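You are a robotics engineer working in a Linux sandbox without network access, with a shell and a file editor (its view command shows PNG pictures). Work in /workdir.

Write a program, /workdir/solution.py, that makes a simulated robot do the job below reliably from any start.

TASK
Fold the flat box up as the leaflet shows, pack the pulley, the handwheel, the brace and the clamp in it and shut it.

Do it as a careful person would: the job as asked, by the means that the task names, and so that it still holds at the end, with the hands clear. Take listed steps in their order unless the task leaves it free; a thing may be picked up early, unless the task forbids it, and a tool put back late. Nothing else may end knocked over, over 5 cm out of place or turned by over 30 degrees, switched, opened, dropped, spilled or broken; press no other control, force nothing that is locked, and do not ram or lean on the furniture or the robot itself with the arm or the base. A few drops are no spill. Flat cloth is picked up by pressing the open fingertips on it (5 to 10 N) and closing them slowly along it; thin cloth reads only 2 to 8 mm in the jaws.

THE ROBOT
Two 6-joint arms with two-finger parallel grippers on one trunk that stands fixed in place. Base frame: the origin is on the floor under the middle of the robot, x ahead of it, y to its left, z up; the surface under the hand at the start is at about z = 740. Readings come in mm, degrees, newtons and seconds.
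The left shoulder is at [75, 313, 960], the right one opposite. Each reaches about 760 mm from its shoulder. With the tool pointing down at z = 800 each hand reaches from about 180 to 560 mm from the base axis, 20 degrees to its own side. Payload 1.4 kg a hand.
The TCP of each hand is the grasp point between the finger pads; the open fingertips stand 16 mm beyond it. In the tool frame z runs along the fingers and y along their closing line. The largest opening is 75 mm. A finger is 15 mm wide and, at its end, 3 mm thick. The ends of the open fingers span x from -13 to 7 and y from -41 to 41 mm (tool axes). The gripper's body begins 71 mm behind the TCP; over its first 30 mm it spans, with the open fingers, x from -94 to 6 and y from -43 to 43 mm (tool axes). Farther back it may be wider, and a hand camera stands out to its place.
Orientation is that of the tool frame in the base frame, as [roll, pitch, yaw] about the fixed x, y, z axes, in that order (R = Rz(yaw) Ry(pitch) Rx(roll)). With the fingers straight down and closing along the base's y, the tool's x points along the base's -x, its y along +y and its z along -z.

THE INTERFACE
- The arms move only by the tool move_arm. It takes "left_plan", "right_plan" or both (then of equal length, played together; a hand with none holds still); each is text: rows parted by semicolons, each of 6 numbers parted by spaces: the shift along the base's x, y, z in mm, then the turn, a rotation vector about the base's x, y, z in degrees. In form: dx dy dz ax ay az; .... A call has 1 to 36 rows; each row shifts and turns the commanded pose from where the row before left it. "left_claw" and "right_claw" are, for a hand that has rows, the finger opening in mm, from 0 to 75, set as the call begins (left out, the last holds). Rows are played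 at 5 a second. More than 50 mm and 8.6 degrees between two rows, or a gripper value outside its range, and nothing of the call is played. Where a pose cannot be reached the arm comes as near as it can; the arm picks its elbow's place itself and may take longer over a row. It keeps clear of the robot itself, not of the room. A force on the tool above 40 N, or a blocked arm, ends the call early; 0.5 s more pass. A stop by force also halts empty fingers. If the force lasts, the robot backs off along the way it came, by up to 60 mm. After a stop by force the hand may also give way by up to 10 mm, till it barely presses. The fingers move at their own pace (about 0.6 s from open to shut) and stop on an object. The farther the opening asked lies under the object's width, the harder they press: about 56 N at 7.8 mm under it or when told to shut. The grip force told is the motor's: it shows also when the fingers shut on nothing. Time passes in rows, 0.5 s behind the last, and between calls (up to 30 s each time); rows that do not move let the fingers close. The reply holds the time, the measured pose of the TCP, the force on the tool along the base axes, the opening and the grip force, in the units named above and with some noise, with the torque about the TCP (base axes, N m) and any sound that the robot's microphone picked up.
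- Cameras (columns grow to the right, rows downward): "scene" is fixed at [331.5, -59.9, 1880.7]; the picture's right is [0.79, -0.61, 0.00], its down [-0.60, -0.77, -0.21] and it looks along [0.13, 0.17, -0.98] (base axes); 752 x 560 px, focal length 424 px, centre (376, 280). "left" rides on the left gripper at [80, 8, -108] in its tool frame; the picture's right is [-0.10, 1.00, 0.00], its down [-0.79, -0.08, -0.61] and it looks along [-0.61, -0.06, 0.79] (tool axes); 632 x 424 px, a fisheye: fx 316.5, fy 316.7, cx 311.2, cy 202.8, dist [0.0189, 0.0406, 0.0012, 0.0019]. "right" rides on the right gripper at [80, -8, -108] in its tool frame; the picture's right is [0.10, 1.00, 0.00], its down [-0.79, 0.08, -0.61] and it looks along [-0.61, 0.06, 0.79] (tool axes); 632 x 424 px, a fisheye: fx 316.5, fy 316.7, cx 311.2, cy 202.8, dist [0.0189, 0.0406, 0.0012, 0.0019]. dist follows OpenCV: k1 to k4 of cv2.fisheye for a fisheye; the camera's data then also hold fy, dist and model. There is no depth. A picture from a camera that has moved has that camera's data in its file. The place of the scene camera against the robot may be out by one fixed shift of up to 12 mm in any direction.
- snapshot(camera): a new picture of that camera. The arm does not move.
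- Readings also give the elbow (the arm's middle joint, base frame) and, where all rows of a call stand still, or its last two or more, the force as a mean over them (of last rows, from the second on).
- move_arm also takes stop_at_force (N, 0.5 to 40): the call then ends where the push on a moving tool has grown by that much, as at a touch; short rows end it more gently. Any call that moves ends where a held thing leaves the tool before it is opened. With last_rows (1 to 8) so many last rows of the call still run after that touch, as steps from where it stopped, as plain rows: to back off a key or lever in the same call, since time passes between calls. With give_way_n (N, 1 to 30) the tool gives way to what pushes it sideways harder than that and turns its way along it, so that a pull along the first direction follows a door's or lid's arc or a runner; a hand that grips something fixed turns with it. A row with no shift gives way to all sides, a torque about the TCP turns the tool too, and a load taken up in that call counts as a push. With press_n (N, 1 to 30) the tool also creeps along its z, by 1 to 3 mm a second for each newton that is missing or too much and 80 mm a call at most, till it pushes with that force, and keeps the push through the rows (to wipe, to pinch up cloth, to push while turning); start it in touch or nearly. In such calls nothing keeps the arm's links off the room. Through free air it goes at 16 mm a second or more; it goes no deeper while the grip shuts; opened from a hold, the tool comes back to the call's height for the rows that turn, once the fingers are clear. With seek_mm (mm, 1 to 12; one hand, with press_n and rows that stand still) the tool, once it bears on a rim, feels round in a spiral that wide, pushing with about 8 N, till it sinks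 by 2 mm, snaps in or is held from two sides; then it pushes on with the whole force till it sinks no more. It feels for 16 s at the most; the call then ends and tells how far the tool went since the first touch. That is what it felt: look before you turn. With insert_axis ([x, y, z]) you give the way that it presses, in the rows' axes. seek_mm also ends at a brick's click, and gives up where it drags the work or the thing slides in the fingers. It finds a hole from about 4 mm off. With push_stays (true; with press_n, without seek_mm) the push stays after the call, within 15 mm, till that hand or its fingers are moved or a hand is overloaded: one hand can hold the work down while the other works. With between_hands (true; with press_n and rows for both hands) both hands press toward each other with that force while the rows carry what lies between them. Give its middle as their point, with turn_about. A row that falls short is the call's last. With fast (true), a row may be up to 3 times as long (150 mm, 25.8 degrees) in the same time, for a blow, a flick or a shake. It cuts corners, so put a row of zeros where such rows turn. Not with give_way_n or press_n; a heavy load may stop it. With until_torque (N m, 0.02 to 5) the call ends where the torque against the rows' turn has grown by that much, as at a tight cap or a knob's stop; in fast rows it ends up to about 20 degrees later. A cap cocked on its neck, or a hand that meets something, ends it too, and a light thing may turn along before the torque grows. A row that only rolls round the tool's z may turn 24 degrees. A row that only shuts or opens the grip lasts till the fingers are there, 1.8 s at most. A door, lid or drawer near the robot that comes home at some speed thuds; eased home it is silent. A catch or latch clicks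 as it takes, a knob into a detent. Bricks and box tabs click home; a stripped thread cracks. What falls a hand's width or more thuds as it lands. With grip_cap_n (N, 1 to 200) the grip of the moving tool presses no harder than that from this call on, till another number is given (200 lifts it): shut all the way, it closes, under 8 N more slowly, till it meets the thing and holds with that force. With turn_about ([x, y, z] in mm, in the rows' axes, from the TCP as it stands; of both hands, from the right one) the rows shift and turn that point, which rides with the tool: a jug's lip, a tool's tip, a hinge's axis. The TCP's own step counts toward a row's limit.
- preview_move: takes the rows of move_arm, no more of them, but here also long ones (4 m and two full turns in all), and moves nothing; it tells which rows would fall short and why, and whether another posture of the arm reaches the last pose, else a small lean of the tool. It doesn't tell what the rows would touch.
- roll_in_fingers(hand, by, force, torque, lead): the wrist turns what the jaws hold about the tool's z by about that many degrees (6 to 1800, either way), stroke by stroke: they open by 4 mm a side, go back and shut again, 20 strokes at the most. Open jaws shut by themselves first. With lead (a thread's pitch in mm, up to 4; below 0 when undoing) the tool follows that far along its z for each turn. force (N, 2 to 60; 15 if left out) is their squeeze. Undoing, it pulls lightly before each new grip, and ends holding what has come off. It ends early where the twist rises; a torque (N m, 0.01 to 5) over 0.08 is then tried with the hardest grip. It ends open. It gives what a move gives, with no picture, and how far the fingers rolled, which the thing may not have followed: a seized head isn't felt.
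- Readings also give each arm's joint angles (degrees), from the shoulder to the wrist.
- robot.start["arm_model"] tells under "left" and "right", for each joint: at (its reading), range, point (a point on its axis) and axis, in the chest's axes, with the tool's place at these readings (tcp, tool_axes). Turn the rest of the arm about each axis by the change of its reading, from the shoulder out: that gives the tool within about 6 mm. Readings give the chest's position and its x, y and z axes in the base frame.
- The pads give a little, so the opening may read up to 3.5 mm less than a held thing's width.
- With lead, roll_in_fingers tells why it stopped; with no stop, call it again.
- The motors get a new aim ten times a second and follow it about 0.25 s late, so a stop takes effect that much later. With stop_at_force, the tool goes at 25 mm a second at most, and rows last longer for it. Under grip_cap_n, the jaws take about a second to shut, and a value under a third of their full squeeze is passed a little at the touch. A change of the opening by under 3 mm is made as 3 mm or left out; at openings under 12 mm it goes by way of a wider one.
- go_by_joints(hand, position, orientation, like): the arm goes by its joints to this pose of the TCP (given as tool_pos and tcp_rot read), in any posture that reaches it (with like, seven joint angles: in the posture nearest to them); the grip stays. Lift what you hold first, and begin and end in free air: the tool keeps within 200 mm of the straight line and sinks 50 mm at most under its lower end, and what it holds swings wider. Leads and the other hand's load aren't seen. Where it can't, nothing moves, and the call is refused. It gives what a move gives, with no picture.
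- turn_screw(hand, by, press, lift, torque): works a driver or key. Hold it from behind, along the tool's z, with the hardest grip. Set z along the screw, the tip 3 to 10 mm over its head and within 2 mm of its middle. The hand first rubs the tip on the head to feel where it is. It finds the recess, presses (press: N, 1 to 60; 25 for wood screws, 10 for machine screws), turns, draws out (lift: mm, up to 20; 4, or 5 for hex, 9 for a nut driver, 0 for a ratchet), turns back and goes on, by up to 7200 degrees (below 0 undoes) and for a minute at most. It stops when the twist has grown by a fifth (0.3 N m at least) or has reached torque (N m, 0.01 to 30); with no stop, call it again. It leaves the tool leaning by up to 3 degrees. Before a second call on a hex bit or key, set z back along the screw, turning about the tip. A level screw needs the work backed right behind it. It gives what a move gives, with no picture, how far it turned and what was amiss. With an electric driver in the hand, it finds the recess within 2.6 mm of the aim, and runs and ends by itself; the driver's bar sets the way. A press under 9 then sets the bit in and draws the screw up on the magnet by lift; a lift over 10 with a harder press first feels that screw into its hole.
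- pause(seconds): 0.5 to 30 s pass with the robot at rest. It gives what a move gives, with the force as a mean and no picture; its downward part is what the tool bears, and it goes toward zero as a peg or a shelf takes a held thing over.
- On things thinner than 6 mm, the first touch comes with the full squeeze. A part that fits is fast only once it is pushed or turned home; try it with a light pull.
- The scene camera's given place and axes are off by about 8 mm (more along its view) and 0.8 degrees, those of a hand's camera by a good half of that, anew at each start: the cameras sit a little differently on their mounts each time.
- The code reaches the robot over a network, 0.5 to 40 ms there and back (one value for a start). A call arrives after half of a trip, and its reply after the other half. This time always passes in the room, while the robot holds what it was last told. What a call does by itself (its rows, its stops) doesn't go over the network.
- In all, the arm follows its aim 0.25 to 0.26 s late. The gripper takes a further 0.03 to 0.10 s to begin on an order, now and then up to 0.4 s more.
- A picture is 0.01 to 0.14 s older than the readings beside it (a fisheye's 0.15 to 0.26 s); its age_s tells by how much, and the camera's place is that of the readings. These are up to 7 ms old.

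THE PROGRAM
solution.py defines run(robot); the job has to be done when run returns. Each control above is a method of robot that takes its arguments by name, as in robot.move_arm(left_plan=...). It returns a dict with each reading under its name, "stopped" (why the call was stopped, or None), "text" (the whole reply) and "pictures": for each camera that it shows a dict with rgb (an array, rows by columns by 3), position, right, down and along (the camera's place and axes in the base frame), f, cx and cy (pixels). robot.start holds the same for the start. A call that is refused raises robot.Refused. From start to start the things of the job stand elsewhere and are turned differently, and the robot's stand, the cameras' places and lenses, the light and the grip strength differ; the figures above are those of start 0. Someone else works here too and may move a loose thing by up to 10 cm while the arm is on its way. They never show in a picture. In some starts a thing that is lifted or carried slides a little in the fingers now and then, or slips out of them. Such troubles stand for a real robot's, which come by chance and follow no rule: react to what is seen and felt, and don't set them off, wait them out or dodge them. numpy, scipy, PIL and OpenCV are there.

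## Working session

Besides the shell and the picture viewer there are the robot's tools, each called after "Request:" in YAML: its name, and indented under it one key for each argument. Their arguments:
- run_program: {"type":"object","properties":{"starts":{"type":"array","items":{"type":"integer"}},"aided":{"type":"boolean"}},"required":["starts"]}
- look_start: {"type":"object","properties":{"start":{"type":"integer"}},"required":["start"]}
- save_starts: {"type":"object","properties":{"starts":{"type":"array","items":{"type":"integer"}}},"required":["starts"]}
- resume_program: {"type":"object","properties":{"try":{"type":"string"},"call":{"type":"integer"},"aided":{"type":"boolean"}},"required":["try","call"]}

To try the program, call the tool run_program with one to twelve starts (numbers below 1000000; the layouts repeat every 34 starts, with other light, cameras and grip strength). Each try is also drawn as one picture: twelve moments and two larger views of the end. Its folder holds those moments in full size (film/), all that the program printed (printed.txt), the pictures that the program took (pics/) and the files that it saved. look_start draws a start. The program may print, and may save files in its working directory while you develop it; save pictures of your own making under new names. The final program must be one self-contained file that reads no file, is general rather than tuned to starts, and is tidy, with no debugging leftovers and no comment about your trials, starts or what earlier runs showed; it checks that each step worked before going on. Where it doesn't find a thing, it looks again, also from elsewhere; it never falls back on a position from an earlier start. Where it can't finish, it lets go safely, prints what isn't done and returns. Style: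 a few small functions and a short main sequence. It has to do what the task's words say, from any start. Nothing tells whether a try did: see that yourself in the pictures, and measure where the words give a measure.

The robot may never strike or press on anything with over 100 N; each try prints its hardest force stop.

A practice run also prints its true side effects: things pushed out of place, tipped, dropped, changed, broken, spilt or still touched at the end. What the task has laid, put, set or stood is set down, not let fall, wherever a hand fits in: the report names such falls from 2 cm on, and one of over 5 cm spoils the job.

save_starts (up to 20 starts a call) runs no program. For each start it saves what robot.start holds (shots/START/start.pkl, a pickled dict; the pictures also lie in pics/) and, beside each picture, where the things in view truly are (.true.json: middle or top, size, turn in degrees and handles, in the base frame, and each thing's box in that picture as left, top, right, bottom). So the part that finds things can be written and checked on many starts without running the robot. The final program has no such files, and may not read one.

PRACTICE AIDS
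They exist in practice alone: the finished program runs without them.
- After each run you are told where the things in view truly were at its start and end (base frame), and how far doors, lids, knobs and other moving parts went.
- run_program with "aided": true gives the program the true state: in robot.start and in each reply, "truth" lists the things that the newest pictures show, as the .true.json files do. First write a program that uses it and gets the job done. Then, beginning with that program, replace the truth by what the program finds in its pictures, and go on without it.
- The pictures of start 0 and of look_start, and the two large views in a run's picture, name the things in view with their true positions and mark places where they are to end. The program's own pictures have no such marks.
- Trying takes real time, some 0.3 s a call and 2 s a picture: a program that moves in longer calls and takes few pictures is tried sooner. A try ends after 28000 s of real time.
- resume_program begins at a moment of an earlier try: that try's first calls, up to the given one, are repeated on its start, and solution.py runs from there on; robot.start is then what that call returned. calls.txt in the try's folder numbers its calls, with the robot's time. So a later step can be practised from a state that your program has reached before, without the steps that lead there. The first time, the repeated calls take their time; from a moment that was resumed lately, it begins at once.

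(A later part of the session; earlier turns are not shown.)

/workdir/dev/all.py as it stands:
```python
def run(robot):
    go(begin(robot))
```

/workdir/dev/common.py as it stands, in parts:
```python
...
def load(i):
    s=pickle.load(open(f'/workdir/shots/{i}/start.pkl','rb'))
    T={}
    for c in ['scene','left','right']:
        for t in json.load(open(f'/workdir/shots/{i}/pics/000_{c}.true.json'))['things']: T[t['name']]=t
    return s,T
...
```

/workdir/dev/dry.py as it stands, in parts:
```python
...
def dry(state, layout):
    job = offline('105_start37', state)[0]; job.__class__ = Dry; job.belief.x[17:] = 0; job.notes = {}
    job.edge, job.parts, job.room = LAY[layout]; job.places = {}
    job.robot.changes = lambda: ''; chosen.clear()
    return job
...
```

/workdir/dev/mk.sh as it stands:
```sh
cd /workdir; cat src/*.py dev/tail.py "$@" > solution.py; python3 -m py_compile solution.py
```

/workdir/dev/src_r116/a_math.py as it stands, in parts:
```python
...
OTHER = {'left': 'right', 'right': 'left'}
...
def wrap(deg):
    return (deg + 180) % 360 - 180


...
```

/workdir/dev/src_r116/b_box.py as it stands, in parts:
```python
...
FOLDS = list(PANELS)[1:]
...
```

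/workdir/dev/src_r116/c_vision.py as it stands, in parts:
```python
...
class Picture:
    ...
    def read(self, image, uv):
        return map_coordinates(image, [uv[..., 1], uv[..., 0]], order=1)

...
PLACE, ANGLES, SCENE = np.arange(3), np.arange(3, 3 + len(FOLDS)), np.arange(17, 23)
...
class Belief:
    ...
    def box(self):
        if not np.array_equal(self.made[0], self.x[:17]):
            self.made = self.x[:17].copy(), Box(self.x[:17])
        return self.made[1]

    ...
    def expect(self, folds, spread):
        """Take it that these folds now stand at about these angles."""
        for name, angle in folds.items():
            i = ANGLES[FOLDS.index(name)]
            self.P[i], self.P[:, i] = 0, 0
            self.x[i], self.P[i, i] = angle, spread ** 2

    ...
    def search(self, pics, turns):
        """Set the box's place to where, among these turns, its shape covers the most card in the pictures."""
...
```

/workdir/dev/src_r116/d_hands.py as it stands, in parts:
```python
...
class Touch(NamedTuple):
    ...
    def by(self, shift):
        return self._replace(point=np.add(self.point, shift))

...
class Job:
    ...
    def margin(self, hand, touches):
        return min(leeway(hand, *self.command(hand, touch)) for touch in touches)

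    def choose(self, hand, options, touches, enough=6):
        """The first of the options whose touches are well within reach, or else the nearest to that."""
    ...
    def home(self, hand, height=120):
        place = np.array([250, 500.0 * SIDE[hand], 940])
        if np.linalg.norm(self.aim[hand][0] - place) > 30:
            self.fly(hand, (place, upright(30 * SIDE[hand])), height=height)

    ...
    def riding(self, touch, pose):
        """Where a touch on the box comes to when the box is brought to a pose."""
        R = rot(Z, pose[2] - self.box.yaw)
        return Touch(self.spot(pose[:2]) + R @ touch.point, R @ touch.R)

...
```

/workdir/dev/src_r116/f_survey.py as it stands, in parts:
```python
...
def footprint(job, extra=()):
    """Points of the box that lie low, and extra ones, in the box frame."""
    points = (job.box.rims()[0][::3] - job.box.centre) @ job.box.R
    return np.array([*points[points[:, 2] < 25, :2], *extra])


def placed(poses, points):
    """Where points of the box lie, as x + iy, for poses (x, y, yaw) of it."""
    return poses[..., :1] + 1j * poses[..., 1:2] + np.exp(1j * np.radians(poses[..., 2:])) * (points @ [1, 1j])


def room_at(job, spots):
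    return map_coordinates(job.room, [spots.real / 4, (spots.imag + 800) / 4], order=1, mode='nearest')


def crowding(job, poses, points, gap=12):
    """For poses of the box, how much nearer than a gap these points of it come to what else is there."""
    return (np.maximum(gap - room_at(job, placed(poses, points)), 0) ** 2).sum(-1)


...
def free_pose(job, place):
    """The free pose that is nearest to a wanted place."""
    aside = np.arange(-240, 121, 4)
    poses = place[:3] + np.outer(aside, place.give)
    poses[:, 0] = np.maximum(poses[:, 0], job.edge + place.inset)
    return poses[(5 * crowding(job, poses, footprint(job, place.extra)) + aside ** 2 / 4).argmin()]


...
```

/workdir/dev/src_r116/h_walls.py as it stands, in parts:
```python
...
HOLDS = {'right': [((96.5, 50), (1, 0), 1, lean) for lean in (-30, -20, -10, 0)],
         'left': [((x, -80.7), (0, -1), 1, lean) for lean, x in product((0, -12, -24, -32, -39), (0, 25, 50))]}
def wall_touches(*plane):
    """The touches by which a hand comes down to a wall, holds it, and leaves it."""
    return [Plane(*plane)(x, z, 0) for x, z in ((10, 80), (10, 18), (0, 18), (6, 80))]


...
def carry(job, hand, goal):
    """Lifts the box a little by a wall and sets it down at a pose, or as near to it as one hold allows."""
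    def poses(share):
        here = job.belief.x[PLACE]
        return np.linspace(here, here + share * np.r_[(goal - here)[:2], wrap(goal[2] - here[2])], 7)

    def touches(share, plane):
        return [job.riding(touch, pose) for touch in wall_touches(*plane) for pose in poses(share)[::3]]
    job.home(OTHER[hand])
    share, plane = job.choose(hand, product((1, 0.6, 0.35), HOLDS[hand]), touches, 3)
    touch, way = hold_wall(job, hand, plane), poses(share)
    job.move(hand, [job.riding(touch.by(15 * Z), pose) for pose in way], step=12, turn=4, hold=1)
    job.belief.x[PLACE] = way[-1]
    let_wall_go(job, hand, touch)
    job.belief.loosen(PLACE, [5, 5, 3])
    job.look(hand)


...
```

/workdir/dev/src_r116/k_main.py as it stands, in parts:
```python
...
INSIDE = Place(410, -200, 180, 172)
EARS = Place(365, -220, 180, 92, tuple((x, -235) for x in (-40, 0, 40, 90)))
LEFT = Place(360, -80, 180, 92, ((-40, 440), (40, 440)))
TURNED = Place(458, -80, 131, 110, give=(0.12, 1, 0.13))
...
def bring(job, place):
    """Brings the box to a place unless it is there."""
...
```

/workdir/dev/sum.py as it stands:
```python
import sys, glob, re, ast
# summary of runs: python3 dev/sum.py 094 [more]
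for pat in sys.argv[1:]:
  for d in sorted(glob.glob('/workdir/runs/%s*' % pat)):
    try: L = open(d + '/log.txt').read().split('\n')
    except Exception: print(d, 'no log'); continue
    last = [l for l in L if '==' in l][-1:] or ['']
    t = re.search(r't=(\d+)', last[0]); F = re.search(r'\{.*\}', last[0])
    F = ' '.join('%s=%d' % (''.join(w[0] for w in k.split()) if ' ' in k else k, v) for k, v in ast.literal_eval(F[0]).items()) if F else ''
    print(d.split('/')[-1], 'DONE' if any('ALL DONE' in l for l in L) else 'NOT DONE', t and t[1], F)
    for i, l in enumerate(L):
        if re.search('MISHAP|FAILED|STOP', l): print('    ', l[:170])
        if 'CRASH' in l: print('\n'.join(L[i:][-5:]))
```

```bash
cd /workdir; python3 dev/sum.py 117 | cut -c1-200; grep -vE "push|level|roll |sweep|under|top " runs/117_start222/log.txt | cut -c1-150 | tail -32; sed -n '/^27[0-9] /p;/^28[0-9] /p;/^29[0-9] /p;/^30[0-9] /p' runs/117_start222/moves.txt | cut -c1-220
```

```text
117_start222 NOT DONE 895 front=89 rim=89 inner=90 back=39 lid=9 flap=-5 ns=90 fs=89 nfe=90 ffe=90 nbe=91 fbe=89
     273 roll_front STOP stopped in row 3 (left hand): the held thing left the tool; the comman 
     327 MISHAP fold wing far wing the box is not as expected  [ 410.8 -197.4  141.2]
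     333 MISHAP fold wing far wing the box is not as expected  [ 410.8 -197.4  141.2]
     339 MISHAP fold wing far wing the box is not as expected  [ 410.8 -197.4  141.2]
     345 MISHAP fold wing far wing the box is not as expected  [ 410.8 -197.4  141.2]
     351 MISHAP fold wing far wing the box is not as expected  [ 410.8 -197.4  141.2]
     351 FAILED the box is not as expected
117_start300 DONE 1166 front=89 rim=90 inner=89 back=88 lid=95 flap=85 ns=90 fs=90 nw=89 fw=90 nfe=90 ffe=90 nbe=90 fbe=90
117_start301 DONE 1337 front=89 rim=90 inner=90 back=88 lid=95 flap=85 ns=90 fs=90 nw=90 fw=90 nfe=90 ffe=90 nbe=90 fbe=90
117_start302 DONE 1159 front=89 rim=90 inner=89 back=88 lid=94 flap=86 ns=90 fs=90 nw=90 fw=90 nfe=90 ffe=90 nbe=90 fbe=90
117_start303 DONE 1156 front=89 rim=89 inner=90 back=88 lid=95 flap=85 ns=90 fs=90 nw=90 fw=90 nfe=90 ffe=90 nbe=90 fbe=90
     252 roll_front STOP stopped in row 2 (left hand): the held thing left the tool; the comman 
117_start304 DONE 1260 front=89 rim=90 inner=89 back=88 lid=94 flap=85 ns=90 fs=90 nw=90 fw=90 nfe=90 ffe=90 nbe=89 fbe=89
117_start305 DONE 1201 front=89 rim=90 inner=89 back=88 lid=95 flap=85 ns=90 fs=90 nw=90 fw=91 nfe=90 ffe=90 nbe=90 fbe=90
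117_start306 DONE 1202 front=89 rim=90 inner=89 back=88 lid=95 flap=85 ns=90 fs=90 nw=90 fw=91 nfe=90 ffe=90 nbe=89 fbe=89
     278 roll_front STOP stopped in row 3 (left hand): the held thing left the tool; the comman 
117_start307 DONE 1246 front=89 rim=91 inner=88 back=89 lid=93 flap=87 ns=90 fs=90 nw=90 fw=90 nfe=90 ffe=90 nbe=90 fbe=90
117_start308 DONE 1226 front=89 rim=90 inner=89 back=89 lid=94 flap=86 ns=90 fs=90 nw=90 fw=91 nfe=90 ffe=90 nbe=90 fbe=90
117_start309 DONE 1210 front=89 rim=91 inner=89 back=89 lid=94 flap=86 ns=90 fs=90 nw=90 fw=90 nfe=90 ffe=90 nbe=90 fbe=90
117_start310 DONE 1319 front=89 rim=90 inner=89 back=88 lid=95 flap=85 ns=90 fs=90 nw=90 fw=90 nfe=90 ffe=90 nbe=89 fbe=89
46 search scene 0.6
49 search right 0.69
49 slide [ 305.1 -362.   180.7] [ 305.9 -431.9] [ 345 -296  180] [ 313.6 -356.8 -179.1]
54 
58 slide [ 342.4 -303.2  178.3] [ 340.3 -373.1] [ 345 -296  180] [ 349.2 -302.4  178.6]
68 == calibrate left t=148 [ 349.1 -302.3  178.6] {}
104 far side 81 truly 80.7
104 == fold side far side t=236 [ 348.6 -311.   178.9] {'far side': 81}
104 slide [ 345.9 -317.1  178.5] [ 344.  -387.1] [ 412 -296  180] [ 348.6 -311.   178.9]
109 
113 slide [ 411.4 -294.8  175.8] [ 406.3 -364.6] [ 412 -296  180] [ 415.  -290.8  176. ]
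151 near side 80 truly 80.2
151 == fold side near side t=354 [ 420.6 -295.   177.6] {'near side': 80, 'far side': 80}
177 == fold ear far front ear t=432 [ 373.4 -333.2 -179.7] {'near side': 80, 'far side': 81, 'far front ear': 85}
193 == fold ear near front ear t=488 [ 372.8 -335.   180. ] {'near side': 80, 'far side': 81, 'near front ear': 85, 'far front ear': 85}
209 == fold ear far back ear t=546 [ 373.4 -339.  -179.9] {'near side': 80, 'far side': 81, 'near front ear': 85, 'far front ear': 85, 'far back ear':
225 == fold ear near back ear t=599 [ 375.6 -344.8 -179.7] {'near side': 81, 'far side': 81, 'near front ear': 85, 'far front ear': 85, 'near back ear
246 == raise front t=657 [ 373.6 -345.3 -179.7] {'front': 51, 'near side': 81, 'far side': 80, 'near front ear': 87, 'far front ear': 86, 'near back e
273 roll_front STOP stopped in row 3 (left hand): the held thing left the tool; the comman 
285 rim [ -2.2   1.1 -21.7] 2  [ 361.8 -195.2 -178.6]
313 == raise lid t=795 [ 361. -194. -178.] {'front': 89, 'rim': 90, 'inner': 89, 'back': 43, 'lid': 10, 'flap': -5, 'near side': 90, 'far side': 89, '
327 MISHAP fold wing far wing the box is not as expected  [ 410.8 -197.4  141.2]
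330 search scene 1.15
333 MISHAP fold wing far wing the box is not as expected  [ 410.8 -197.4  141.2]
336 search scene 1.15
339 MISHAP fold wing far wing the box is not as expected  [ 410.8 -197.4  141.2]
342 search scene 1.15
345 MISHAP fold wing far wing the box is not as expected  [ 410.8 -197.4  141.2]
348 search scene 1.15
351 MISHAP fold wing far wing the box is not as expected  [ 410.8 -197.4  141.2]
351 FAILED the box is not as expected
351 == failed t=895 [ 410.8 -197.4  141.2] {'front': 89, 'rim': 89, 'inner': 90, 'back': 39, 'lid': 9, 'flap': -5, 'near side': 90, 'far side': 89, 'n
270 roll_front l [ -4 -70  49] F [-2  1 -7] w 52.4 g 2   {'rim': 58, 'inner': 18, 'far side': 83, 'near front ear': 90, 'far front ear': 98}
270 roll  [ 363.8 -196.   180. ]
271 roll_front l [ -2 -72  38] F [-4  4 -8] w 42.6 g 2   {'front': 85, 'rim': 90, 'far side': 90, 'far front ear': 91}
271 roll  [ 363.8 -196.   180. ]
272 roll_front l [ -3 -72  29] F [-3  2 -4] w 33.0 g 2   {'front': 88, 'rim': 96, 'inner': 41}
272 roll  [ 363.8 -196.   180. ]
273 roll_front l [ -1 -71  26] F [-1  0 -1] w 20.3 g 4 stopped in row 3 (left hand): the held thing left the tool; the comman  {'inner': 60}
274 roll_front l [  0 -71  23] F [-3  4 -9] w 20.2 g 3   {'inner': 62}
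274 roll_front r [96 50 17] F [0 0 1] w 2.1 g 53   {'inner': 62}
275 seat_tabs l [ -2 -65  12] F [-2  2 -2] w 36.4 g 1   {'rim': 93, 'inner': 51}
276 seat_tabs l [ -3 -78  19] F [-2  9 -3] w 9.6 g 53   {'front': 91, 'rim': 69, 'inner': 111, 'back': 3}
277 seat_tabs l [ -1 -81  19] F [ 2 -5  2] w 9.1 g 14   {'far side': 88}
278 seat_tabs l [  2 -80   9] F [-1  2 -9] w 9.0 g 13   {'rim': 71, 'inner': 109, 'back': 0}
279 seat_tabs l [  2 -80   9] F [-2  1 -8] w 9.0 g 14   
280 seat_tabs l [  2 -79   9] F [ 2 -3 -8] w 9.4 g 7   {'rim': 78, 'inner': 102}
281 seat_tabs l [  1 -79   9] F [ 1 -3 -8] w 9.4 g 7   
282 seat_tabs l [  1 -80  10] F [-2  3  0] w 40.3 g 0   {'inner': 100}
283 roll_front l [  1 -82  78] F [ 3 -7  0] w 40.3 g 0   
284 press_rim l [  0 -39  78] F [ 3 -2  1] w 0.0 g 38   
285 press_rim l [  1 -40  27] F [ -2   1 -22] w 0.0 g 38  ['heard: click, click'] {'rim': 91, 'inner': 88}
285 rim [ -2.2   1.1 -21.7] 2  [ 361.8 -195.2 -178.6]
286 press_rim l [  1 -38  79] F [ 1 -1  0] w 0.0 g 38   {'front': 89}
287 let_wall_go r [97 53 17] F [ 0  1 -2] w 2.1 g 53   
288 let_wall_go r [98 52 79] F [0 0 2] w 40.0 g 0   
289 roll_front r [117 298 185] F [-1  1  2] w 40.0 g 0   
290 roll_front l [101 -78 129] F [ 2 -3  0] w 0.0 g 38   
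292 look left 0.95/0.5 [ 359.5 -199.2  180.3] err [-2.5 -4.2 -0.7] 
292 == roll front t=740 [ 362. -195. -179.] {'front': 89, 'rim': 91, 'inner': 88, 'near side': 90, 'far side': 89, 'near front ear': 90, 'far front ear': 90, 'near back ear': 91, 'far back ear': 88}
292 choose plane r [[0, 0], [0, 1], -1, 40] 17
292 choose hold_wall l [[50, -81], [0, -1], 1, 0] 11
293 hold_wall l [ 50 -89  80] F [ 1 -1 -2] w 55.9 g 0   
295 look left 0.96/0.5 [ 359.6 -199.2  180.3] err [-2.3 -4.2 -0.9] 
296 hold_wall l [ 49 -81  18] F [-3  5  0] w 55.9 g 0   
297 hold_wall l [ 49 -80  18] F [-1  3  0] w 8.6 g 53   
298 sweep_up r [  1 352  70] F [-1  2 -1] w 0.0 g 40   
300 look right 0.95/0.5 [ 358.4 -200.4  180.5] err [-3.4 -5.6 -1. ] 
301 sweep_up r [  1 349  28] F [-1 -2 -1] w 0.0 g 40   
301 sweep_up l [ 51 -84  18] F [ 6 -5  0] w 8.6 g 53   
302 sweep_up r [  1 304   7] F [ 0 -4  2] w 0.0 g 40   
303 sweep_up r [  0 304  28] F [ 0 -1  1] w 0.0 g 40   {'lid': 7}
303 sweep_up l [ 49 -82  14] F [ -4   5 -16] w 8.6 g 53   {'lid': 7}
303 under  [ 361. -194. -179.]
304 sweep_up r [-15  14 199] F [ -1 -12  -4] w 0.0 g 40   {'lid': 24, 'flap': -16}
305 sweep_up r [-16  14 199] F [ -1 -12  -5] w 0.0 g 40   
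305 sweep  [ 364. -192. -178.]
307 sweep_up r [ -1 293 147] F [0 5 0] w 0.0 g 40   {'lid': 10, 'flap': -5}
308 let_wall_go l [ 50 -81  17] F [ 4 -4 -1] w 8.6 g 53   
309 let_wall_go l [ 52 -82  77] F [ 1 -2  1] w 39.6 g 0   
```

View /workdir/runs/117_start222/film.png

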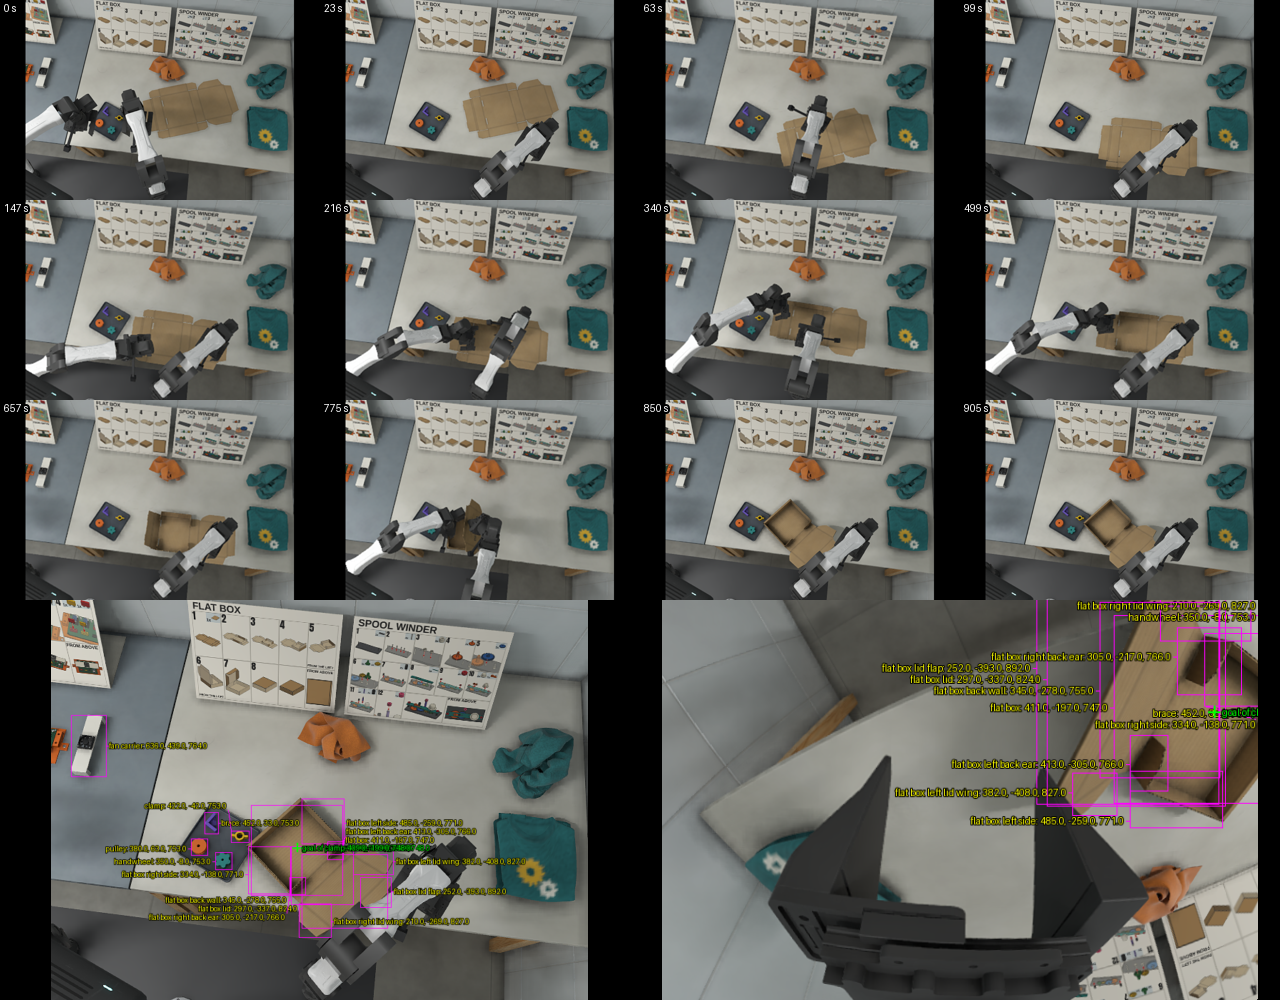

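```bash
cd /workdir; sed -n '/^31[0-9] /p;/^32[0-9] /p;/^33[0-3] /p' runs/117_start222/moves.txt | cut -c1-220; python3 - <<'E'
import pickle
d,now,b,n,T,sh=pickle.load(open('/workdir/runs/117_start222/cp_failed.pkl','rb'))
print(d['places'], d['edge'], d['parts'])
E
for d in runs/115* runs/117*; do echo $d $(grep "choose carry" $d/moves.txt | sed 's/.*carry \(.\) \[\([0-9.]*\),.*\] \(-\?[0-9]*\)$/\1:\2(\3)/'); done
```

```text
310 sweep_up l [ 105 -704  183] F [ 3  3 -1] w 39.6 g 0   {'back': 43}
311 look_at_lid r [120 110 238] F [ 3 -1 -1] w 74.8 g 0   
313 look right 0.94/0.5 [ 357.9 -201.6  181. ] err [-3.1 -7.6 -1. ] {'flap': (0, -5)}
313 == raise lid t=795 [ 361. -194. -178.] {'front': 89, 'rim': 90, 'inner': 89, 'back': 43, 'lid': 10, 'flap': -5, 'near side': 90, 'far side': 89, 'near front ear': 90, 'far front ear': 90, 'near back ear': 91, 'far ba
314 carry r [120 291 186] F [ 1 -2  0] w 74.8 g 0   
314 choose carry l [0.6, [[25, -81], [0, -1], 1, -24]] 10
315 hold_wall l [ 26 -92  81] F [ 0  0 -1] w 55.6 g 0   
317 look left 0.97/0.5 [ 358.8 -199.3  180.9] err [-2.5 -5.6 -0.6] {'flap': (0, -5)}
318 hold_wall l [ 25 -81  18] F [-2  5 -1] w 55.6 g 0   
319 hold_wall l [ 24 -81  18] F [ 0  0 -1] w 8.6 g 53   {'inner': 90}
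320 carry l [-84 -69  32] F [-3  3  0] w 8.6 g 52   
321 let_wall_go l [ 25 -83  25] F [-3  0 -9] w 8.7 g 53   
322 let_wall_go l [ 26 -82  78] F [-1 -1  2] w 39.6 g 0   {'rim': 89}
324 look left 0.63/None [ 408.5 -202.3  140.1] err [-2.4 -4.9 -1.1] {'flap': (0, -5)}
324 choose carry l [1, [[50, -81], [0, -1], 1, -39]] 21
325 hold_wall l [ 51 -91  79] F [-3  0 -2] w 55.6 g 0   
327 look left 0.50/3 [ 408.5 -202.3  140.1] err [-2.4 -4.9 -1.1] {'flap': (0, -5)}
327 MISHAP fold wing far wing the box is not as expected  [ 410.8 -197.4  141.2]
328 withdraw l [ 77 -92 140] F [-1  0  1] w 74.6 g 0   
329 withdraw l [ 575 -437  186] F [ 0  0 -2] w 74.6 g 0   {'back': 39}
330 search scene 1.15
330 look scene 0.62/None [ 411.2 -204.3  137.7] err [ 0.2 -6.9 -3.4] {'back': (43, 39), 'flap': (0, -5)}
330 choose carry l [1, [[50, -81], [0, -1], 1, -39]] 21
331 hold_wall l [ 49 -92  80] F [ 0  0 -1] w 55.6 g 0   
333 look left 0.52/3 [ 411.2 -204.3  137.7] err [ 0.3 -6.9 -3.5] {'back': (43, 39), 'flap': (0, -5)}
333 MISHAP fold wing far wing the box is not as expected  [ 410.8 -197.4  141.2]
{(345, -200, 180, 60, (), (0, 1, 0)): array([ 345, -296,  180]), (410, -200, 180, 172, (), (0, 1, 0)): array([ 412, -296,  180]), (365, -220, 180, 92, ((-40, -235), (0, -235), (40, -235), (90, -235)), (0, 1, 0)): array([ 365, -332,  180]), (360, -80, 180, 92, ((-40, 440), (40, 440)), (0, 1, 0)): array([ 360, -196,  180]), (458, -80, 131, 110, (), (0.12, 1, 0.13)): array([ 441.68, -216.  ,  113.32])} 240.0 {'pulley': array([369.33333333,  56.3047619 ]), 'handwheel': array([339.15151515, -15.43434343]), 'brace': array([439.40909091,  33.54545455]), 'clamp': array([410.66666667, -46.45614035])}
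runs/115_start208 r:1(21) r:1(17) l:1(18) l:1(16)
runs/115_start211 r:1(23) r:1(19) l:1(11) l:1(13)
runs/115_start222
runs/115_start223 r:1(24) r:1(17) l:1(17) l:1(16)
runs/115_start224 r:1(20) r:1(15) l:1(6) l:1(9) l:1(20)
runs/115_start247 r:1(7) r:1(3) l:1(15) l:1(17)
runs/115_start261 r:1(23) r:1(22) l:1(13) l:1(13)
runs/115_start263 r:1(24) r:1(23) l:1(17) l:1(16)
runs/115_start265 r:1(18) r:1(13) l:1(4) l:1(5)
runs/115_start266 r:1(20) r:1(17) l:1(8) l:1(11)
runs/115_start268 r:1(18) r:1(12) l:1(14) l:1(14)
runs/115_start269 r:1(20) r:1(16) l:1(17) l:1(18)
runs/117_start222 r:1(9) r:1(6) l:0.6(10) l:1(21) l:1(21) l:1(20) l:1(20) l:1(20)
runs/117_start300 r:1(20) r:1(16) l:1(7) l:1(8)
runs/117_start301 r:1(20) r:1(16) l:1(14) l:1(16)
runs/117_start302 r:1(18) r:1(13) l:1(14) l:1(12)
runs/117_start303 r:1(19) r:1(17) l:1(20) l:1(19)
runs/117_start304 r:1(18) r:1(15) l:1(14) l:1(16)
runs/117_start305 r:1(18) r:1(13) l:1(7) l:1(6)
runs/117_start306 r:1(22) r:1(19) l:1(12) l:1(14)
runs/117_start307 r:1(8) r:1(6) l:1(17) l:1(19)
runs/117_start308 r:1(19) r:1(16) l:1(10) l:1(10)
runs/117_start309 r:1(24) r:1(23) l:1(16) l:1(15)
runs/117_start310 r:1(21) r:1(17) l:1(19) l:1(16)
```

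View /workdir/runs/117_start222/map.png

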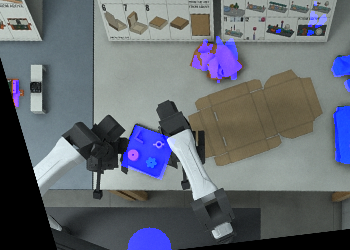

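```bash
cd /workdir; cat dev/s1.py; cat dev/off.py | head -40
```

```text
"""idealised sliding on all layouts"""
import sys; args=sys.argv[1:]; sys.argv=sys.argv[:1]
exec(open('/workdir/dev/dry.py').read())
rng=np.random.default_rng(int(args[0]) if args else 0)
def start_pose(s):
    t=[t for t in json.load(open(glob.glob('shots/%d/*scene*.true.json'%s)[0] if glob.glob('shots/%d/*scene*.true.json'%s) else glob.glob('shots/%d/pics/*scene*.true.json'%s)[0])) ] if 1 else 0
    return t
def pose_of(s):
    f=(glob.glob('shots/%d/**/*scene*.true.json'%s,recursive=True))[0]; T=json.load(open(f)); T=T if isinstance(T,list) else T['things']
    b=[t for t in T if t['name']=='flat box'][0]; return np.array([*b['centre'][:2],b['yaw']%360])
spin0,drag0=spin,drag
def least_room(job,a,b): return room_at(job,placed(np.linspace(a,b,8),footprint(job))).min()
def stroke(job,ways,claw): job.ways=ways; job.m=min(job.margin(h,[t.by(z*Z) for t in w for z in (0,60)]) for h,w in ways.items())
def find_box(job): pass
def brush_back(*a): pass
def spin(job,turn):
    spin0(job,turn); a=job.belief.x[PLACE].copy(); p=job.box(*pivot_for(turn)); d=np.clip(turn,-60,60)*rng.uniform(.85,1.1); r=99
    for k in np.linspace(0,1,6):
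        job.belief.x[PLACE]=[*(p-rot(Z,a[2]+k*d)@pivot_for(turn))[:2],a[2]+k*d]; r=min(r,least_room(job,job.belief.x[PLACE],job.belief.x[PLACE]))
    job.belief.x[:2]+=rng.normal(0,7,2)-[8,0]
    log.append('spin%d(m%d r%d)%s'%(turn,job.m,r,job.box(*MIDDLE)[:2].astype(int)))
def drag(job,shift):
    a=job.belief.x[PLACE].copy(); drag0(job,shift); job.belief.x[PLACE]+=rng.normal(0,[5,5,2.5])
    log.append('drag(m%d r%d)%s'%(job.m,least_room(job,a,job.belief.x[PLACE]),job.box(*MIDDLE)[:2].astype(int)))
for s in range(34):
    job=dry('survey',s); job.belief.x[PLACE]=pose_of(s); log=[]; x0=job.box(*MIDDLE)[:2].astype(int)
    pull_clear(job)
    try: bring(job,FIRST)
    except Failed as e: log.append(str(e))
    print(s,'e%d'%job.edge,x0,' '.join(log))
"""offline helpers: exec'd after the sources"""
import glob, json, pickle, os, sys
os.chdir('/tmp')
for f in sorted(glob.glob('/workdir/src/*.py')): exec(open(f).read())
exec(open('/workdir/dev/tail.py').read())
os.chdir('/workdir')
_LOG = _V = sys.stdout
def shot(path):
    d = json.load(open(path[:-4] + '.json')); d['rgb'] = cv2.imread(path)[..., ::-1].copy(); return d
class Fake:
    Refused = Exception; start = {}
    def snapshot(s, camera): return {'pictures': {camera: shot(s.path)}}
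def offline(run, name):
    fake = Fake(); return begin(fake, run, name), fake
def overlay(job, pic, name='view/o.jpg'):
    im = np.ascontiguousarray(pic.data['rgb'][..., ::-1]); im = cv2.resize(im, None, fx=2, fy=2)
    for u, v in job.belief.project(pic, job.box.rims()[0]): cv2.circle(im, (int(2 * u + 1), int(2 * v + 1)), 1, (0, 0, 255), -1)
    cv2.imwrite(name, im); return im
```

```bash
cd /workdir; cat dev/dry.py; cat > dev/c1.py <<'E'
"""idealised carrying on all layouts"""
import sys; args=sys.argv[1:]; sys.argv=sys.argv[:1]
exec(open('/workdir/dev/dry.py').read())
rng=np.random.default_rng(int(args[0]) if args else 0)
def tall(job):
    return footprint(job)
class Rec(Exception): pass
def hold_wall(job,hand,plane=None): job.plane_=plane; return wall_touches(*plane)[2]
def let_wall_go(*a): pass
carry0=carry
def carry(job,hand,goal):
    a=job.belief.x[PLACE].copy(); rec={}
    def move(h,touches,**k):
        rec['m']=job.margin(h,touches); t0=wall_touches(*job.plane_)[2]; P=[]
        for t in touches:
            R=t.R@t0.R.T; yaw=np.degrees(np.arctan2(R[1,0],R[0,0])); c=job.box(*(t.point-R@(t0.point+15*Z))); P.append([c[0],c[1],job.box.yaw+yaw])
        P=np.array(P); rec['r']=room_at(job,placed(P,footprint(job))).min(1)
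    job.move=move; job.look=lambda *a:0; job.home=lambda *a:0
    carry0(job,hand,goal); job.belief.x[PLACE]+=rng.normal(0,[3,3,1])
    log.append('%s%s m%d r%d/%d'%(hand[0],job.belief.x[PLACE].astype(int),rec['m'],rec['r'].min(),rec['r'][-1]))
for s in map(int,args[1:]) if args[1:] else range(34):
    job=dry('survey',s); log=[]; B=job.belief
    B.x[PLACE]=free_pose(job,INSIDE)+rng.normal(0,[6,8,2.5]); B.expect({'near side':81,'far side':81},1)
    try:
        bring(job,EARS); B.x[PLACE]+=[3,-18,0]; B.expect({'front':50,**{n:87 for n in FOLDS if 'ear ' in n+' ' and n.endswith('ear')}},1)
        bring(job,LEFT); B.locked = {name: 89.5 for name in FOLDS if re.search('front|rim|inner|side', name)}; B.expect(B.locked|{'back':42,'lid':13},1)
        bring(job,TURNED); B.expect({'near wing':90,'far wing':90},1); bring(job,LEFT)
    except Failed as e: log.append(str(e))
    print(s,' | '.join(log))
E
python3 dev/c1.py 2>&1 | grep -v choose
```

```text
"""dry run: least leeway per step; python3 dev/dry.py 'layouts' 'step regex' [offsets]"""
exec(open('/workdir/dev/off.py').read())
import copy
trace = trace_look = trace_move = lambda *a: 0
chosen = []
def trace_choice(job, hand, best):
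    name = sys._getframe(2).f_code.co_name
    if name != 'view': chosen.append((name, brief(best[1])))
need = lambda *a: 0
LAY = pickle.load(open('/workdir/dev/layouts.pkl', 'rb'))
class Dry(Job):
    def note(self, hand, pose):
        f = sys._getframe(2)
        while f.f_code.co_name in ('move', 'fly', 'hover', 'home', 'approach', '<listcomp>'): f = f.f_back
        m = leeway(hand, *pose); k = (f.f_code.co_name, hand[0])
        if m < self.notes.get(k, (99,))[0]:
            q, mi = ik(hand, *pose); why = 'body' if mi > m + 1e-6 else 'far' if min((q - LOW).min(), (HIGH - q).min()) > mi + 1e-6 else 'q%d' % (np.minimum(q - LOW, HIGH - q).argmin() + 1)
            self.notes[k] = m, why, f.f_lineno
        self.aim[hand] = pose
    def move(self, hand, touches, claw=None, cap=200, step=10, turn=8, hold=0, other=None):
        for t in touches: self.note(hand, self.command(hand, t))
        for t in other or []: self.note(OTHER[hand], self.command(OTHER[hand], t))
        if claw is not None: self.now[hand + '_gripper_width'] = max(claw, 3)
        return True
    def fly(self, hand, pose, claw=None, height=120): self.note(hand, pose)
    def home(self, *a): pass
    def reading(self, hand): return self.aim[hand]
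    def look(self, *a): pass
    def wait(self, s): pass
    def feel(self, *a): return 0
    def grip(self, hand): return 5
    def push(self, hand): return np.array([0, 0, -21.])
def dry(state, layout):
    job = offline('105_start37', state)[0]; job.__class__ = Dry; job.belief.x[17:] = 0; job.notes = {}
    job.edge, job.parts, job.room = LAY[layout]; job.places = {}
    job.robot.changes = lambda: ''; chosen.clear()
    return job
NAMES = [title(*s[1:]) for s in STEPS]
def fold_side_once(job, name):
    global measure_fold
    measure_fold0 = measure_fold
    def measure_fold(job, name, *a): job.belief.expect({name: 82}, 1); measure_fold0(job, name, *a)
    fold_side(job, name); measure_fold = measure_fold0
def lay_only(job, part):
    for turn in (0, 40, 80): 
        take, lay, w = plan_grip(job, part, Sighting(1, part, job.parts[part], turn)); job.move('left', [take, take.by(55 * Z)]); set_down(job, lay)
def shut_once(job): look_at_lid(job); tuck_in(job); press_lid(job)
lookouts0 = lookouts
def show(job, limit): return ' '.join('%s/%s %d%s' % (*k, v[0], v[1]) for k, v in job.notes.items() if v[0] < limit)
def place_of(place, layout):
    i = [s[0] for s in STEPS].index(place); return free_pose(dry(NAMES[i - 1], layout), place)
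def step_at(i, layout, pose, folds={}):
    place, step, *what = STEPS[i]
    job = dry(NAMES[i - 1], layout); job.belief.x[PLACE] = pose; job.belief.expect(folds, 1)
    {'fold_side': fold_side_once, 'pack': lay_only, 'shut': shut_once}.get(step.__name__, step)(job, *what)
    return job
if __name__ == '__main__' and len(sys.argv) > 2:
    offs = eval(sys.argv[3]) if len(sys.argv) > 3 else [(0, 0, 0)]
    for layout in eval(sys.argv[1]):
        P = {p: place_of(p, layout) for p in {s[0] for s in STEPS} if p}
        print('layout', layout)
        for i, (place, step, *what) in enumerate(STEPS):
            if i < 3 or step is check_packing or not re.search(sys.argv[2], NAMES[i]): continue
            for off in offs:
                job = step_at(i, layout, P[place] + off)
                if show(job, 2): print('   ', NAMES[i], (P[place] + off).round().astype(int), show(job, 2))
                if STEPS[i - 1][0] != place and i > 4:
                    job = dry(NAMES[i - 1], layout); job.belief.x[PLACE] = P[STEPS[i - 1][0]] + off
                    carry(job, 'left' if job.box.fold['inner'] > 80 else 'right', P[place])
                    if show(job, 2) or chosen[0][1][0] < 1: print('    carry before', NAMES[i], (P[STEPS[i - 1][0]] + off).round().astype(int), P[place].round().astype(int), show(job, 2), chosen[0])
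0 r[ 365 -221  180] m20 r76/117 | r[363 -77 179] m14 r65/65 | l[454 -81 131] m25 r33/33 | l[353 -80 178] m22 r36/77
1 r[ 366 -264  179] m6 r13/41 | r[ 364 -145  180] m13 r7/7 | l[ 448 -183  116] m16 r10/10 | l[ 357 -145  180] m16 r10/17
2 r[ 366 -219  180] m20 r95/131 | r[358 -80 180] m15 r83/83 | l[462 -83 132] m19 r53/63 | l[364 -77 180] m22 r57/95
3 r[ 370 -200  180] m22 r10/10 | r[356 -80 180] m21 r-6/124 | l[452 -90 129] m17 r12/12 | l[362 -83 179] m22 r14/124
4 r[ 363 -219  179] m18 r104/115 | r[364 -76 180] m15 r67/67 | l[451 -79 131] m25 r36/48 | l[363 -81 181] m22 r36/79
5 r[ 365 -213  180] m20 r147/192 | r[358 -81 178] m16 r172/172 | l[454 -78 131] m22 r98/98 | l[363 -82 181] m22 r102/172
6 r[ 397 -219  181] m21 r45/76 | r[400 -81 178] m15 r37/37 | l[452 -86 130] m20 r11/11 | l[399 -83 180] m26 r15/40
7 r[ 358 -218  179] m20 r94/94 | r[360 -80 180] m16 r70/70 | l[460 -82 132] m23 r38/38 | l[362 -77 181] m22 r40/80
8 r[ 360 -260  179] m8 r2/35 | r[ 355 -139  179] m4 r7/7 | l[ 442 -183  118] m14 r8/8 | l[ 361 -136  179] m15 r12/17
9 r[ 357 -300  180] m7 r0/55 | r[ 361 -154  180] m11 r11/11 | l[ 446 -181  116] m14 r-8/9 | l[ 359 -158  181] m13 r-7/12
10 r[ 363 -232  178] m17 r18/47 | r[360 -92 178] m13 r12/12 | l[ 447 -106  127] m32 r-13/13 | l[358 -92 181] m17 r-15/12
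11 r[ 369 -217  181] m20 r74/104 | r[360 -77 180] m14 r58/58 | l[459 -80 129] m22 r35/35 | l[363 -85 179] m21 r32/67
12 r[ 364 -221  180] m20 r54/54 | r[358 -75 180] m14 r36/122 | l[456 -85 129] m21 r14/14 | l[363 -80 179] m21 r12/131
13 r[ 363 -218  179] m20 r78/97 | r[358 -84 180] m16 r45/45 | l[460 -81 131] m20 r22/22 | l[356 -81 181] m22 r21/56
14 r[ 366 -220  180] m20 r30/68 | r[359 -81 179] m14 r27/27 | l[465 -96 126] m14 r2/11 | l[358 -77 179] m30 r0/32
15 r[ 363 -223  179] m20 r74/74 | r[355 -76 181] m15 r53/85 | l[454 -83 129] m16 r53/53 | l[357 -89 178] m22 r56/97
16 r[ 363 -190  180] m26 r8/10 | r[358 -72 179] m23 r-5/119 | l[454 -79 130] m22 r47/47 | l[363 -82 180] m22 r50/131
17 r[ 362 -212  179] m20 r55/67 | r[358 -83 179] m18 r28/28 | l[457 -85 129] m20 r-4/12 | l[359 -84 179] m20 r-7/32
18 r[ 360 -326  179] m11 r-3/36 | r[ 360 -194  178] m5 r8/8 | l[ 413 -205  139] m20 r4/4 | l[ 441 -217  110] m34 r-14/9 | l[ 392 -205  151] m26 r-12/22 | l[ 358 -189  178] m14 r8/8
19 r[ 362 -218  179] m20 r30/30 | r[360 -83 180] m16 r14/153 | l[461 -78 131] m22 r50/50 | l[348 -79 179] m22 r47/165
20 r[ 366 -220  179] m20 r98/129 | r[363 -83 181] m15 r81/81 | l[458 -82 130] m25 r51/51 | l[357 -77 180] m22 r53/92
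21 r[ 367 -224  180] m19 r42/57 | r[358 -79 179] m13 r16/16 | l[458 -84 131] m22 r-7/32 | l[359 -78 179] m22 r-5/16
22 r[ 359 -251  180] m12 r27/55 | r[ 364 -111  179] m5 r8/8 | l[452 -92 129] m17 r-17/11 | l[ 365 -110  178] m20 r-20/20
23 r[ 369 -184  179] m26 r5/10 | r[360 -73 180] m26 r-11/118 | l[453 -74 131] m22 r38/38 | l[358 -78 179] m22 r38/136
24 r[ 390 -218  179] m21 r109/133 | r[390 -75 178] m17 r80/80 | l[456 -77 131] m25 r66/66 | l[388 -76 178] m29 r67/92
25 r[ 362 -189  179] m26 r4/10 | r[358 -83 180] m25 r-13/118 | l[460 -81 130] m20 r34/34 | l[358 -78 180] m22 r32/163
26 r[ 366 -221  180] m20 r59/112 | r[355 -73 178] m14 r94/148 | l[460 -83 132] m20 r115/115 | l[358 -79 180] m22 r119/160
27 r[ 362 -219  179] m20 r47/63 | r[362 -76 179] m16 r27/27 | l[451 -91 130] m14 r-3/12 | l[359 -73 179] m22 r-4/28
28 r[ 362 -214  179] m20 r69/96 | r[362 -78 179] m18 r44/44 | l[461 -84 132] m25 r11/11 | l[359 -81 180] m22 r16/56
29 r[ 368 -216  179] m20 r37/62 | r[360 -78 179] m17 r24/24 | l[458 -78 131] m23 r-13/28 | l[359 -81 179] m22 r-14/24
30 r[ 367 -223  178] m20 r57/94 | r[356 -76 181] m17 r47/47 | l[458 -82 130] m18 r23/23 | l[359 -81 177] m22 r24/56
31 r[ 365 -215  179] m20 r141/163 | r[359 -91 180] m17 r118/118 | l[459 -74 130] m21 r61/61 | l[360 -82 178] m22 r60/128
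32 r[ 365 -222  180] m20 r89/103 | r[360 -82 181] m14 r62/62 | l[452 -80 131] m22 r26/37 | l[355 -78 181] m22 r27/68
33 r[ 368 -219  179] m20 r79/80 | r[361 -77 179] m15 r25/25 | l[457 -79 130] m25 r23/58 | l[359 -76 179] m22 r24/37
```

```bash
cd /workdir; python3 - <<'E'
p='src/h_walls.py'; s=open(p).read()
old=s[s.index('def carry(job'):s.index('    job.belief.x[PLACE] = way[-1]')]
new='''def route(job, goal):
    """Poses from where the box is to a goal, bowed so as to pass what else is there."""
    here, points = job.belief.x[PLACE], footprint(job)
    line = np.linspace(here, here + np.r_[(goal - here)[:2], wrap(goal[2] - here[2])], 11)
    swell = np.sin(np.linspace(0, np.pi, 11))[:, None]
    bows = np.array(list(product(range(-48, 49, 8), range(-48, 49, 8), [0])))
    cost = crowding(job, line + swell * bows[:, None], points).mean(1) + np.linalg.norm(bows, axis=1)
    return line + swell * bows[cost.argmin()]


def carry(job, hand, goal):
    """Lifts the box a little by a wall and sets it down at a pose, or as near to it as one hold allows."""
    def touches(count, plane):
        return [job.riding(touch, pose) for touch in wall_touches(*plane) for pose in poses[:count:2]]
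    job.home(OTHER[hand])
    poses = route(job, goal)
    count, plane = job.choose(hand, product((11, 7, 5), HOLDS[hand]), touches, 3)
    touch, way = hold_wall(job, hand, plane), route(job, goal)[:count]
    job.move(hand, [job.riding(touch.by(15 * Z), pose) for pose in way], step=12, turn=4, hold=1)
'''
open(p,'w').write(s.replace(old,new))
E
python3 dev/c1.py 2>&1 | grep -v choose
```

```text
0 r[ 365 -221  180] m20 r76/117 | r[363 -77 179] m14 r65/65 | l[454 -81 131] m25 r33/33 | l[353 -80 178] m22 r36/77
1 r[ 366 -264  179] m6 r13/41 | r[ 364 -145  180] m13 r7/7 | l[ 448 -183  116] m16 r10/10 | l[ 357 -145  180] m16 r10/17
2 r[ 366 -219  180] m20 r95/131 | r[358 -80 180] m15 r83/83 | l[462 -83 132] m19 r53/63 | l[364 -77 180] m22 r56/95
3 r[ 370 -200  180] m22 r10/10 | r[356 -80 180] m21 r-6/124 | l[452 -90 129] m17 r12/12 | l[362 -83 179] m22 r14/124
4 r[ 363 -219  179] m18 r104/115 | r[364 -76 180] m15 r67/67 | l[451 -79 131] m25 r36/48 | l[363 -81 181] m22 r36/79
5 r[ 365 -213  180] m20 r147/192 | r[358 -81 178] m16 r172/172 | l[454 -78 131] m22 r98/98 | l[363 -82 181] m22 r102/172
6 r[ 397 -219  181] m21 r45/76 | r[400 -81 178] m15 r37/37 | l[452 -86 130] m20 r11/11 | l[399 -83 180] m26 r15/40
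7 r[ 358 -218  179] m20 r94/94 | r[360 -80 180] m16 r70/70 | l[460 -82 132] m23 r37/38 | l[362 -77 181] m22 r39/80
8 r[ 360 -260  179] m8 r2/35 | r[ 355 -139  179] m4 r7/7 | l[ 442 -183  118] m14 r8/8 | l[ 361 -136  179] m15 r12/17
9 r[ 357 -300  180] m7 r0/55 | r[ 361 -154  180] m11 r11/11 | l[ 446 -181  116] m14 r9/9 | l[ 359 -158  181] m13 r10/12
10 r[ 363 -232  178] m17 r18/47 | r[360 -92 178] m13 r12/12 | l[ 447 -106  127] m32 r10/13 | l[358 -92 181] m17 r7/12
11 r[ 369 -217  181] m20 r74/104 | r[360 -77 180] m14 r58/58 | l[459 -80 129] m22 r35/35 | l[363 -85 179] m21 r32/67
12 r[ 364 -221  180] m20 r54/54 | r[358 -75 180] m14 r36/122 | l[456 -85 129] m21 r14/14 | l[363 -80 179] m21 r12/131
13 r[ 363 -218  179] m20 r78/97 | r[358 -84 180] m16 r45/45 | l[460 -81 131] m20 r22/22 | l[356 -81 181] m22 r21/56
14 r[ 366 -220  180] m20 r30/68 | r[359 -81 179] m14 r27/27 | l[465 -96 126] m14 r8/11 | l[358 -77 179] m30 r7/32
15 r[ 363 -223  179] m20 r74/74 | r[355 -76 181] m15 r53/85 | l[454 -83 129] m16 r53/53 | l[357 -89 178] m22 r56/97
16 r[ 363 -190  180] m26 r8/10 | r[358 -72 179] m23 r-5/119 | l[454 -79 130] m22 r47/47 | l[363 -82 180] m22 r50/131
17 r[ 362 -212  179] m20 r55/67 | r[358 -83 179] m18 r28/28 | l[457 -85 129] m20 r9/12 | l[359 -84 179] m20 r10/32
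18 r[ 360 -326  179] m11 r-3/36 | r[ 360 -194  178] m5 r8/8 | l[ 413 -243  139] m7 r12/36 | l[ 441 -217  110] m34 r9/9 | l[ 385 -243  151] m26 r9/59 | l[ 358 -189  178] m16 r8/8
19 r[ 362 -218  179] m20 r30/30 | r[360 -83 180] m16 r14/153 | l[461 -78 131] m22 r50/50 | l[348 -79 179] m22 r47/165
20 r[ 366 -220  179] m20 r98/129 | r[363 -83 181] m15 r81/81 | l[458 -82 130] m25 r51/51 | l[357 -77 180] m22 r53/92
21 r[ 367 -224  180] m19 r42/57 | r[358 -79 179] m13 r16/16 | l[458 -84 131] m22 r7/32 | l[359 -78 179] m22 r9/16
22 r[ 359 -251  180] m12 r27/55 | r[ 364 -111  179] m5 r8/8 | l[452 -92 129] m17 r8/11 | l[ 365 -110  178] m20 r7/20
23 r[ 369 -184  179] m26 r5/10 | r[360 -73 180] m26 r-11/118 | l[453 -74 131] m22 r38/38 | l[358 -78 179] m22 r38/136
24 r[ 390 -218  179] m21 r109/133 | r[390 -75 178] m17 r80/80 | l[456 -77 131] m25 r66/66 | l[388 -76 178] m29 r67/92
25 r[ 362 -189  179] m26 r4/10 | r[358 -83 180] m25 r-13/118 | l[460 -81 130] m20 r34/34 | l[358 -78 180] m22 r32/163
26 r[ 366 -221  180] m20 r59/112 | r[355 -73 178] m14 r94/148 | l[460 -83 132] m20 r115/115 | l[358 -79 180] m22 r119/160
27 r[ 362 -219  179] m20 r47/63 | r[362 -76 179] m16 r27/27 | l[451 -91 130] m14 r9/12 | l[359 -73 179] m22 r7/28
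28 r[ 362 -214  179] m20 r69/96 | r[362 -78 179] m18 r44/44 | l[461 -84 132] m25 r11/11 | l[359 -81 180] m22 r16/56
29 r[ 368 -216  179] m20 r37/62 | r[360 -78 179] m17 r24/24 | l[458 -78 131] m23 r9/28 | l[359 -81 179] m22 r8/24
30 r[ 367 -223  178] m20 r57/94 | r[356 -76 181] m17 r47/47 | l[458 -82 130] m18 r23/23 | l[359 -81 177] m22 r24/56
31 r[ 365 -215  179] m20 r141/163 | r[359 -91 180] m17 r118/118 | l[459 -74 130] m21 r61/61 | l[360 -82 178] m22 r60/128
32 r[ 365 -222  180] m20 r89/103 | r[360 -82 181] m14 r62/62 | l[452 -80 131] m22 r25/37 | l[355 -78 181] m22 r25/68
33 r[ 368 -219  179] m20 r79/80 | r[361 -77 179] m15 r25/25 | l[457 -79 130] m25 r23/58 | l[359 -76 179] m22 r23/37
```

```bash
cd /workdir; sh dev/mk.sh dev/all.py
```

```text
(no output)
```

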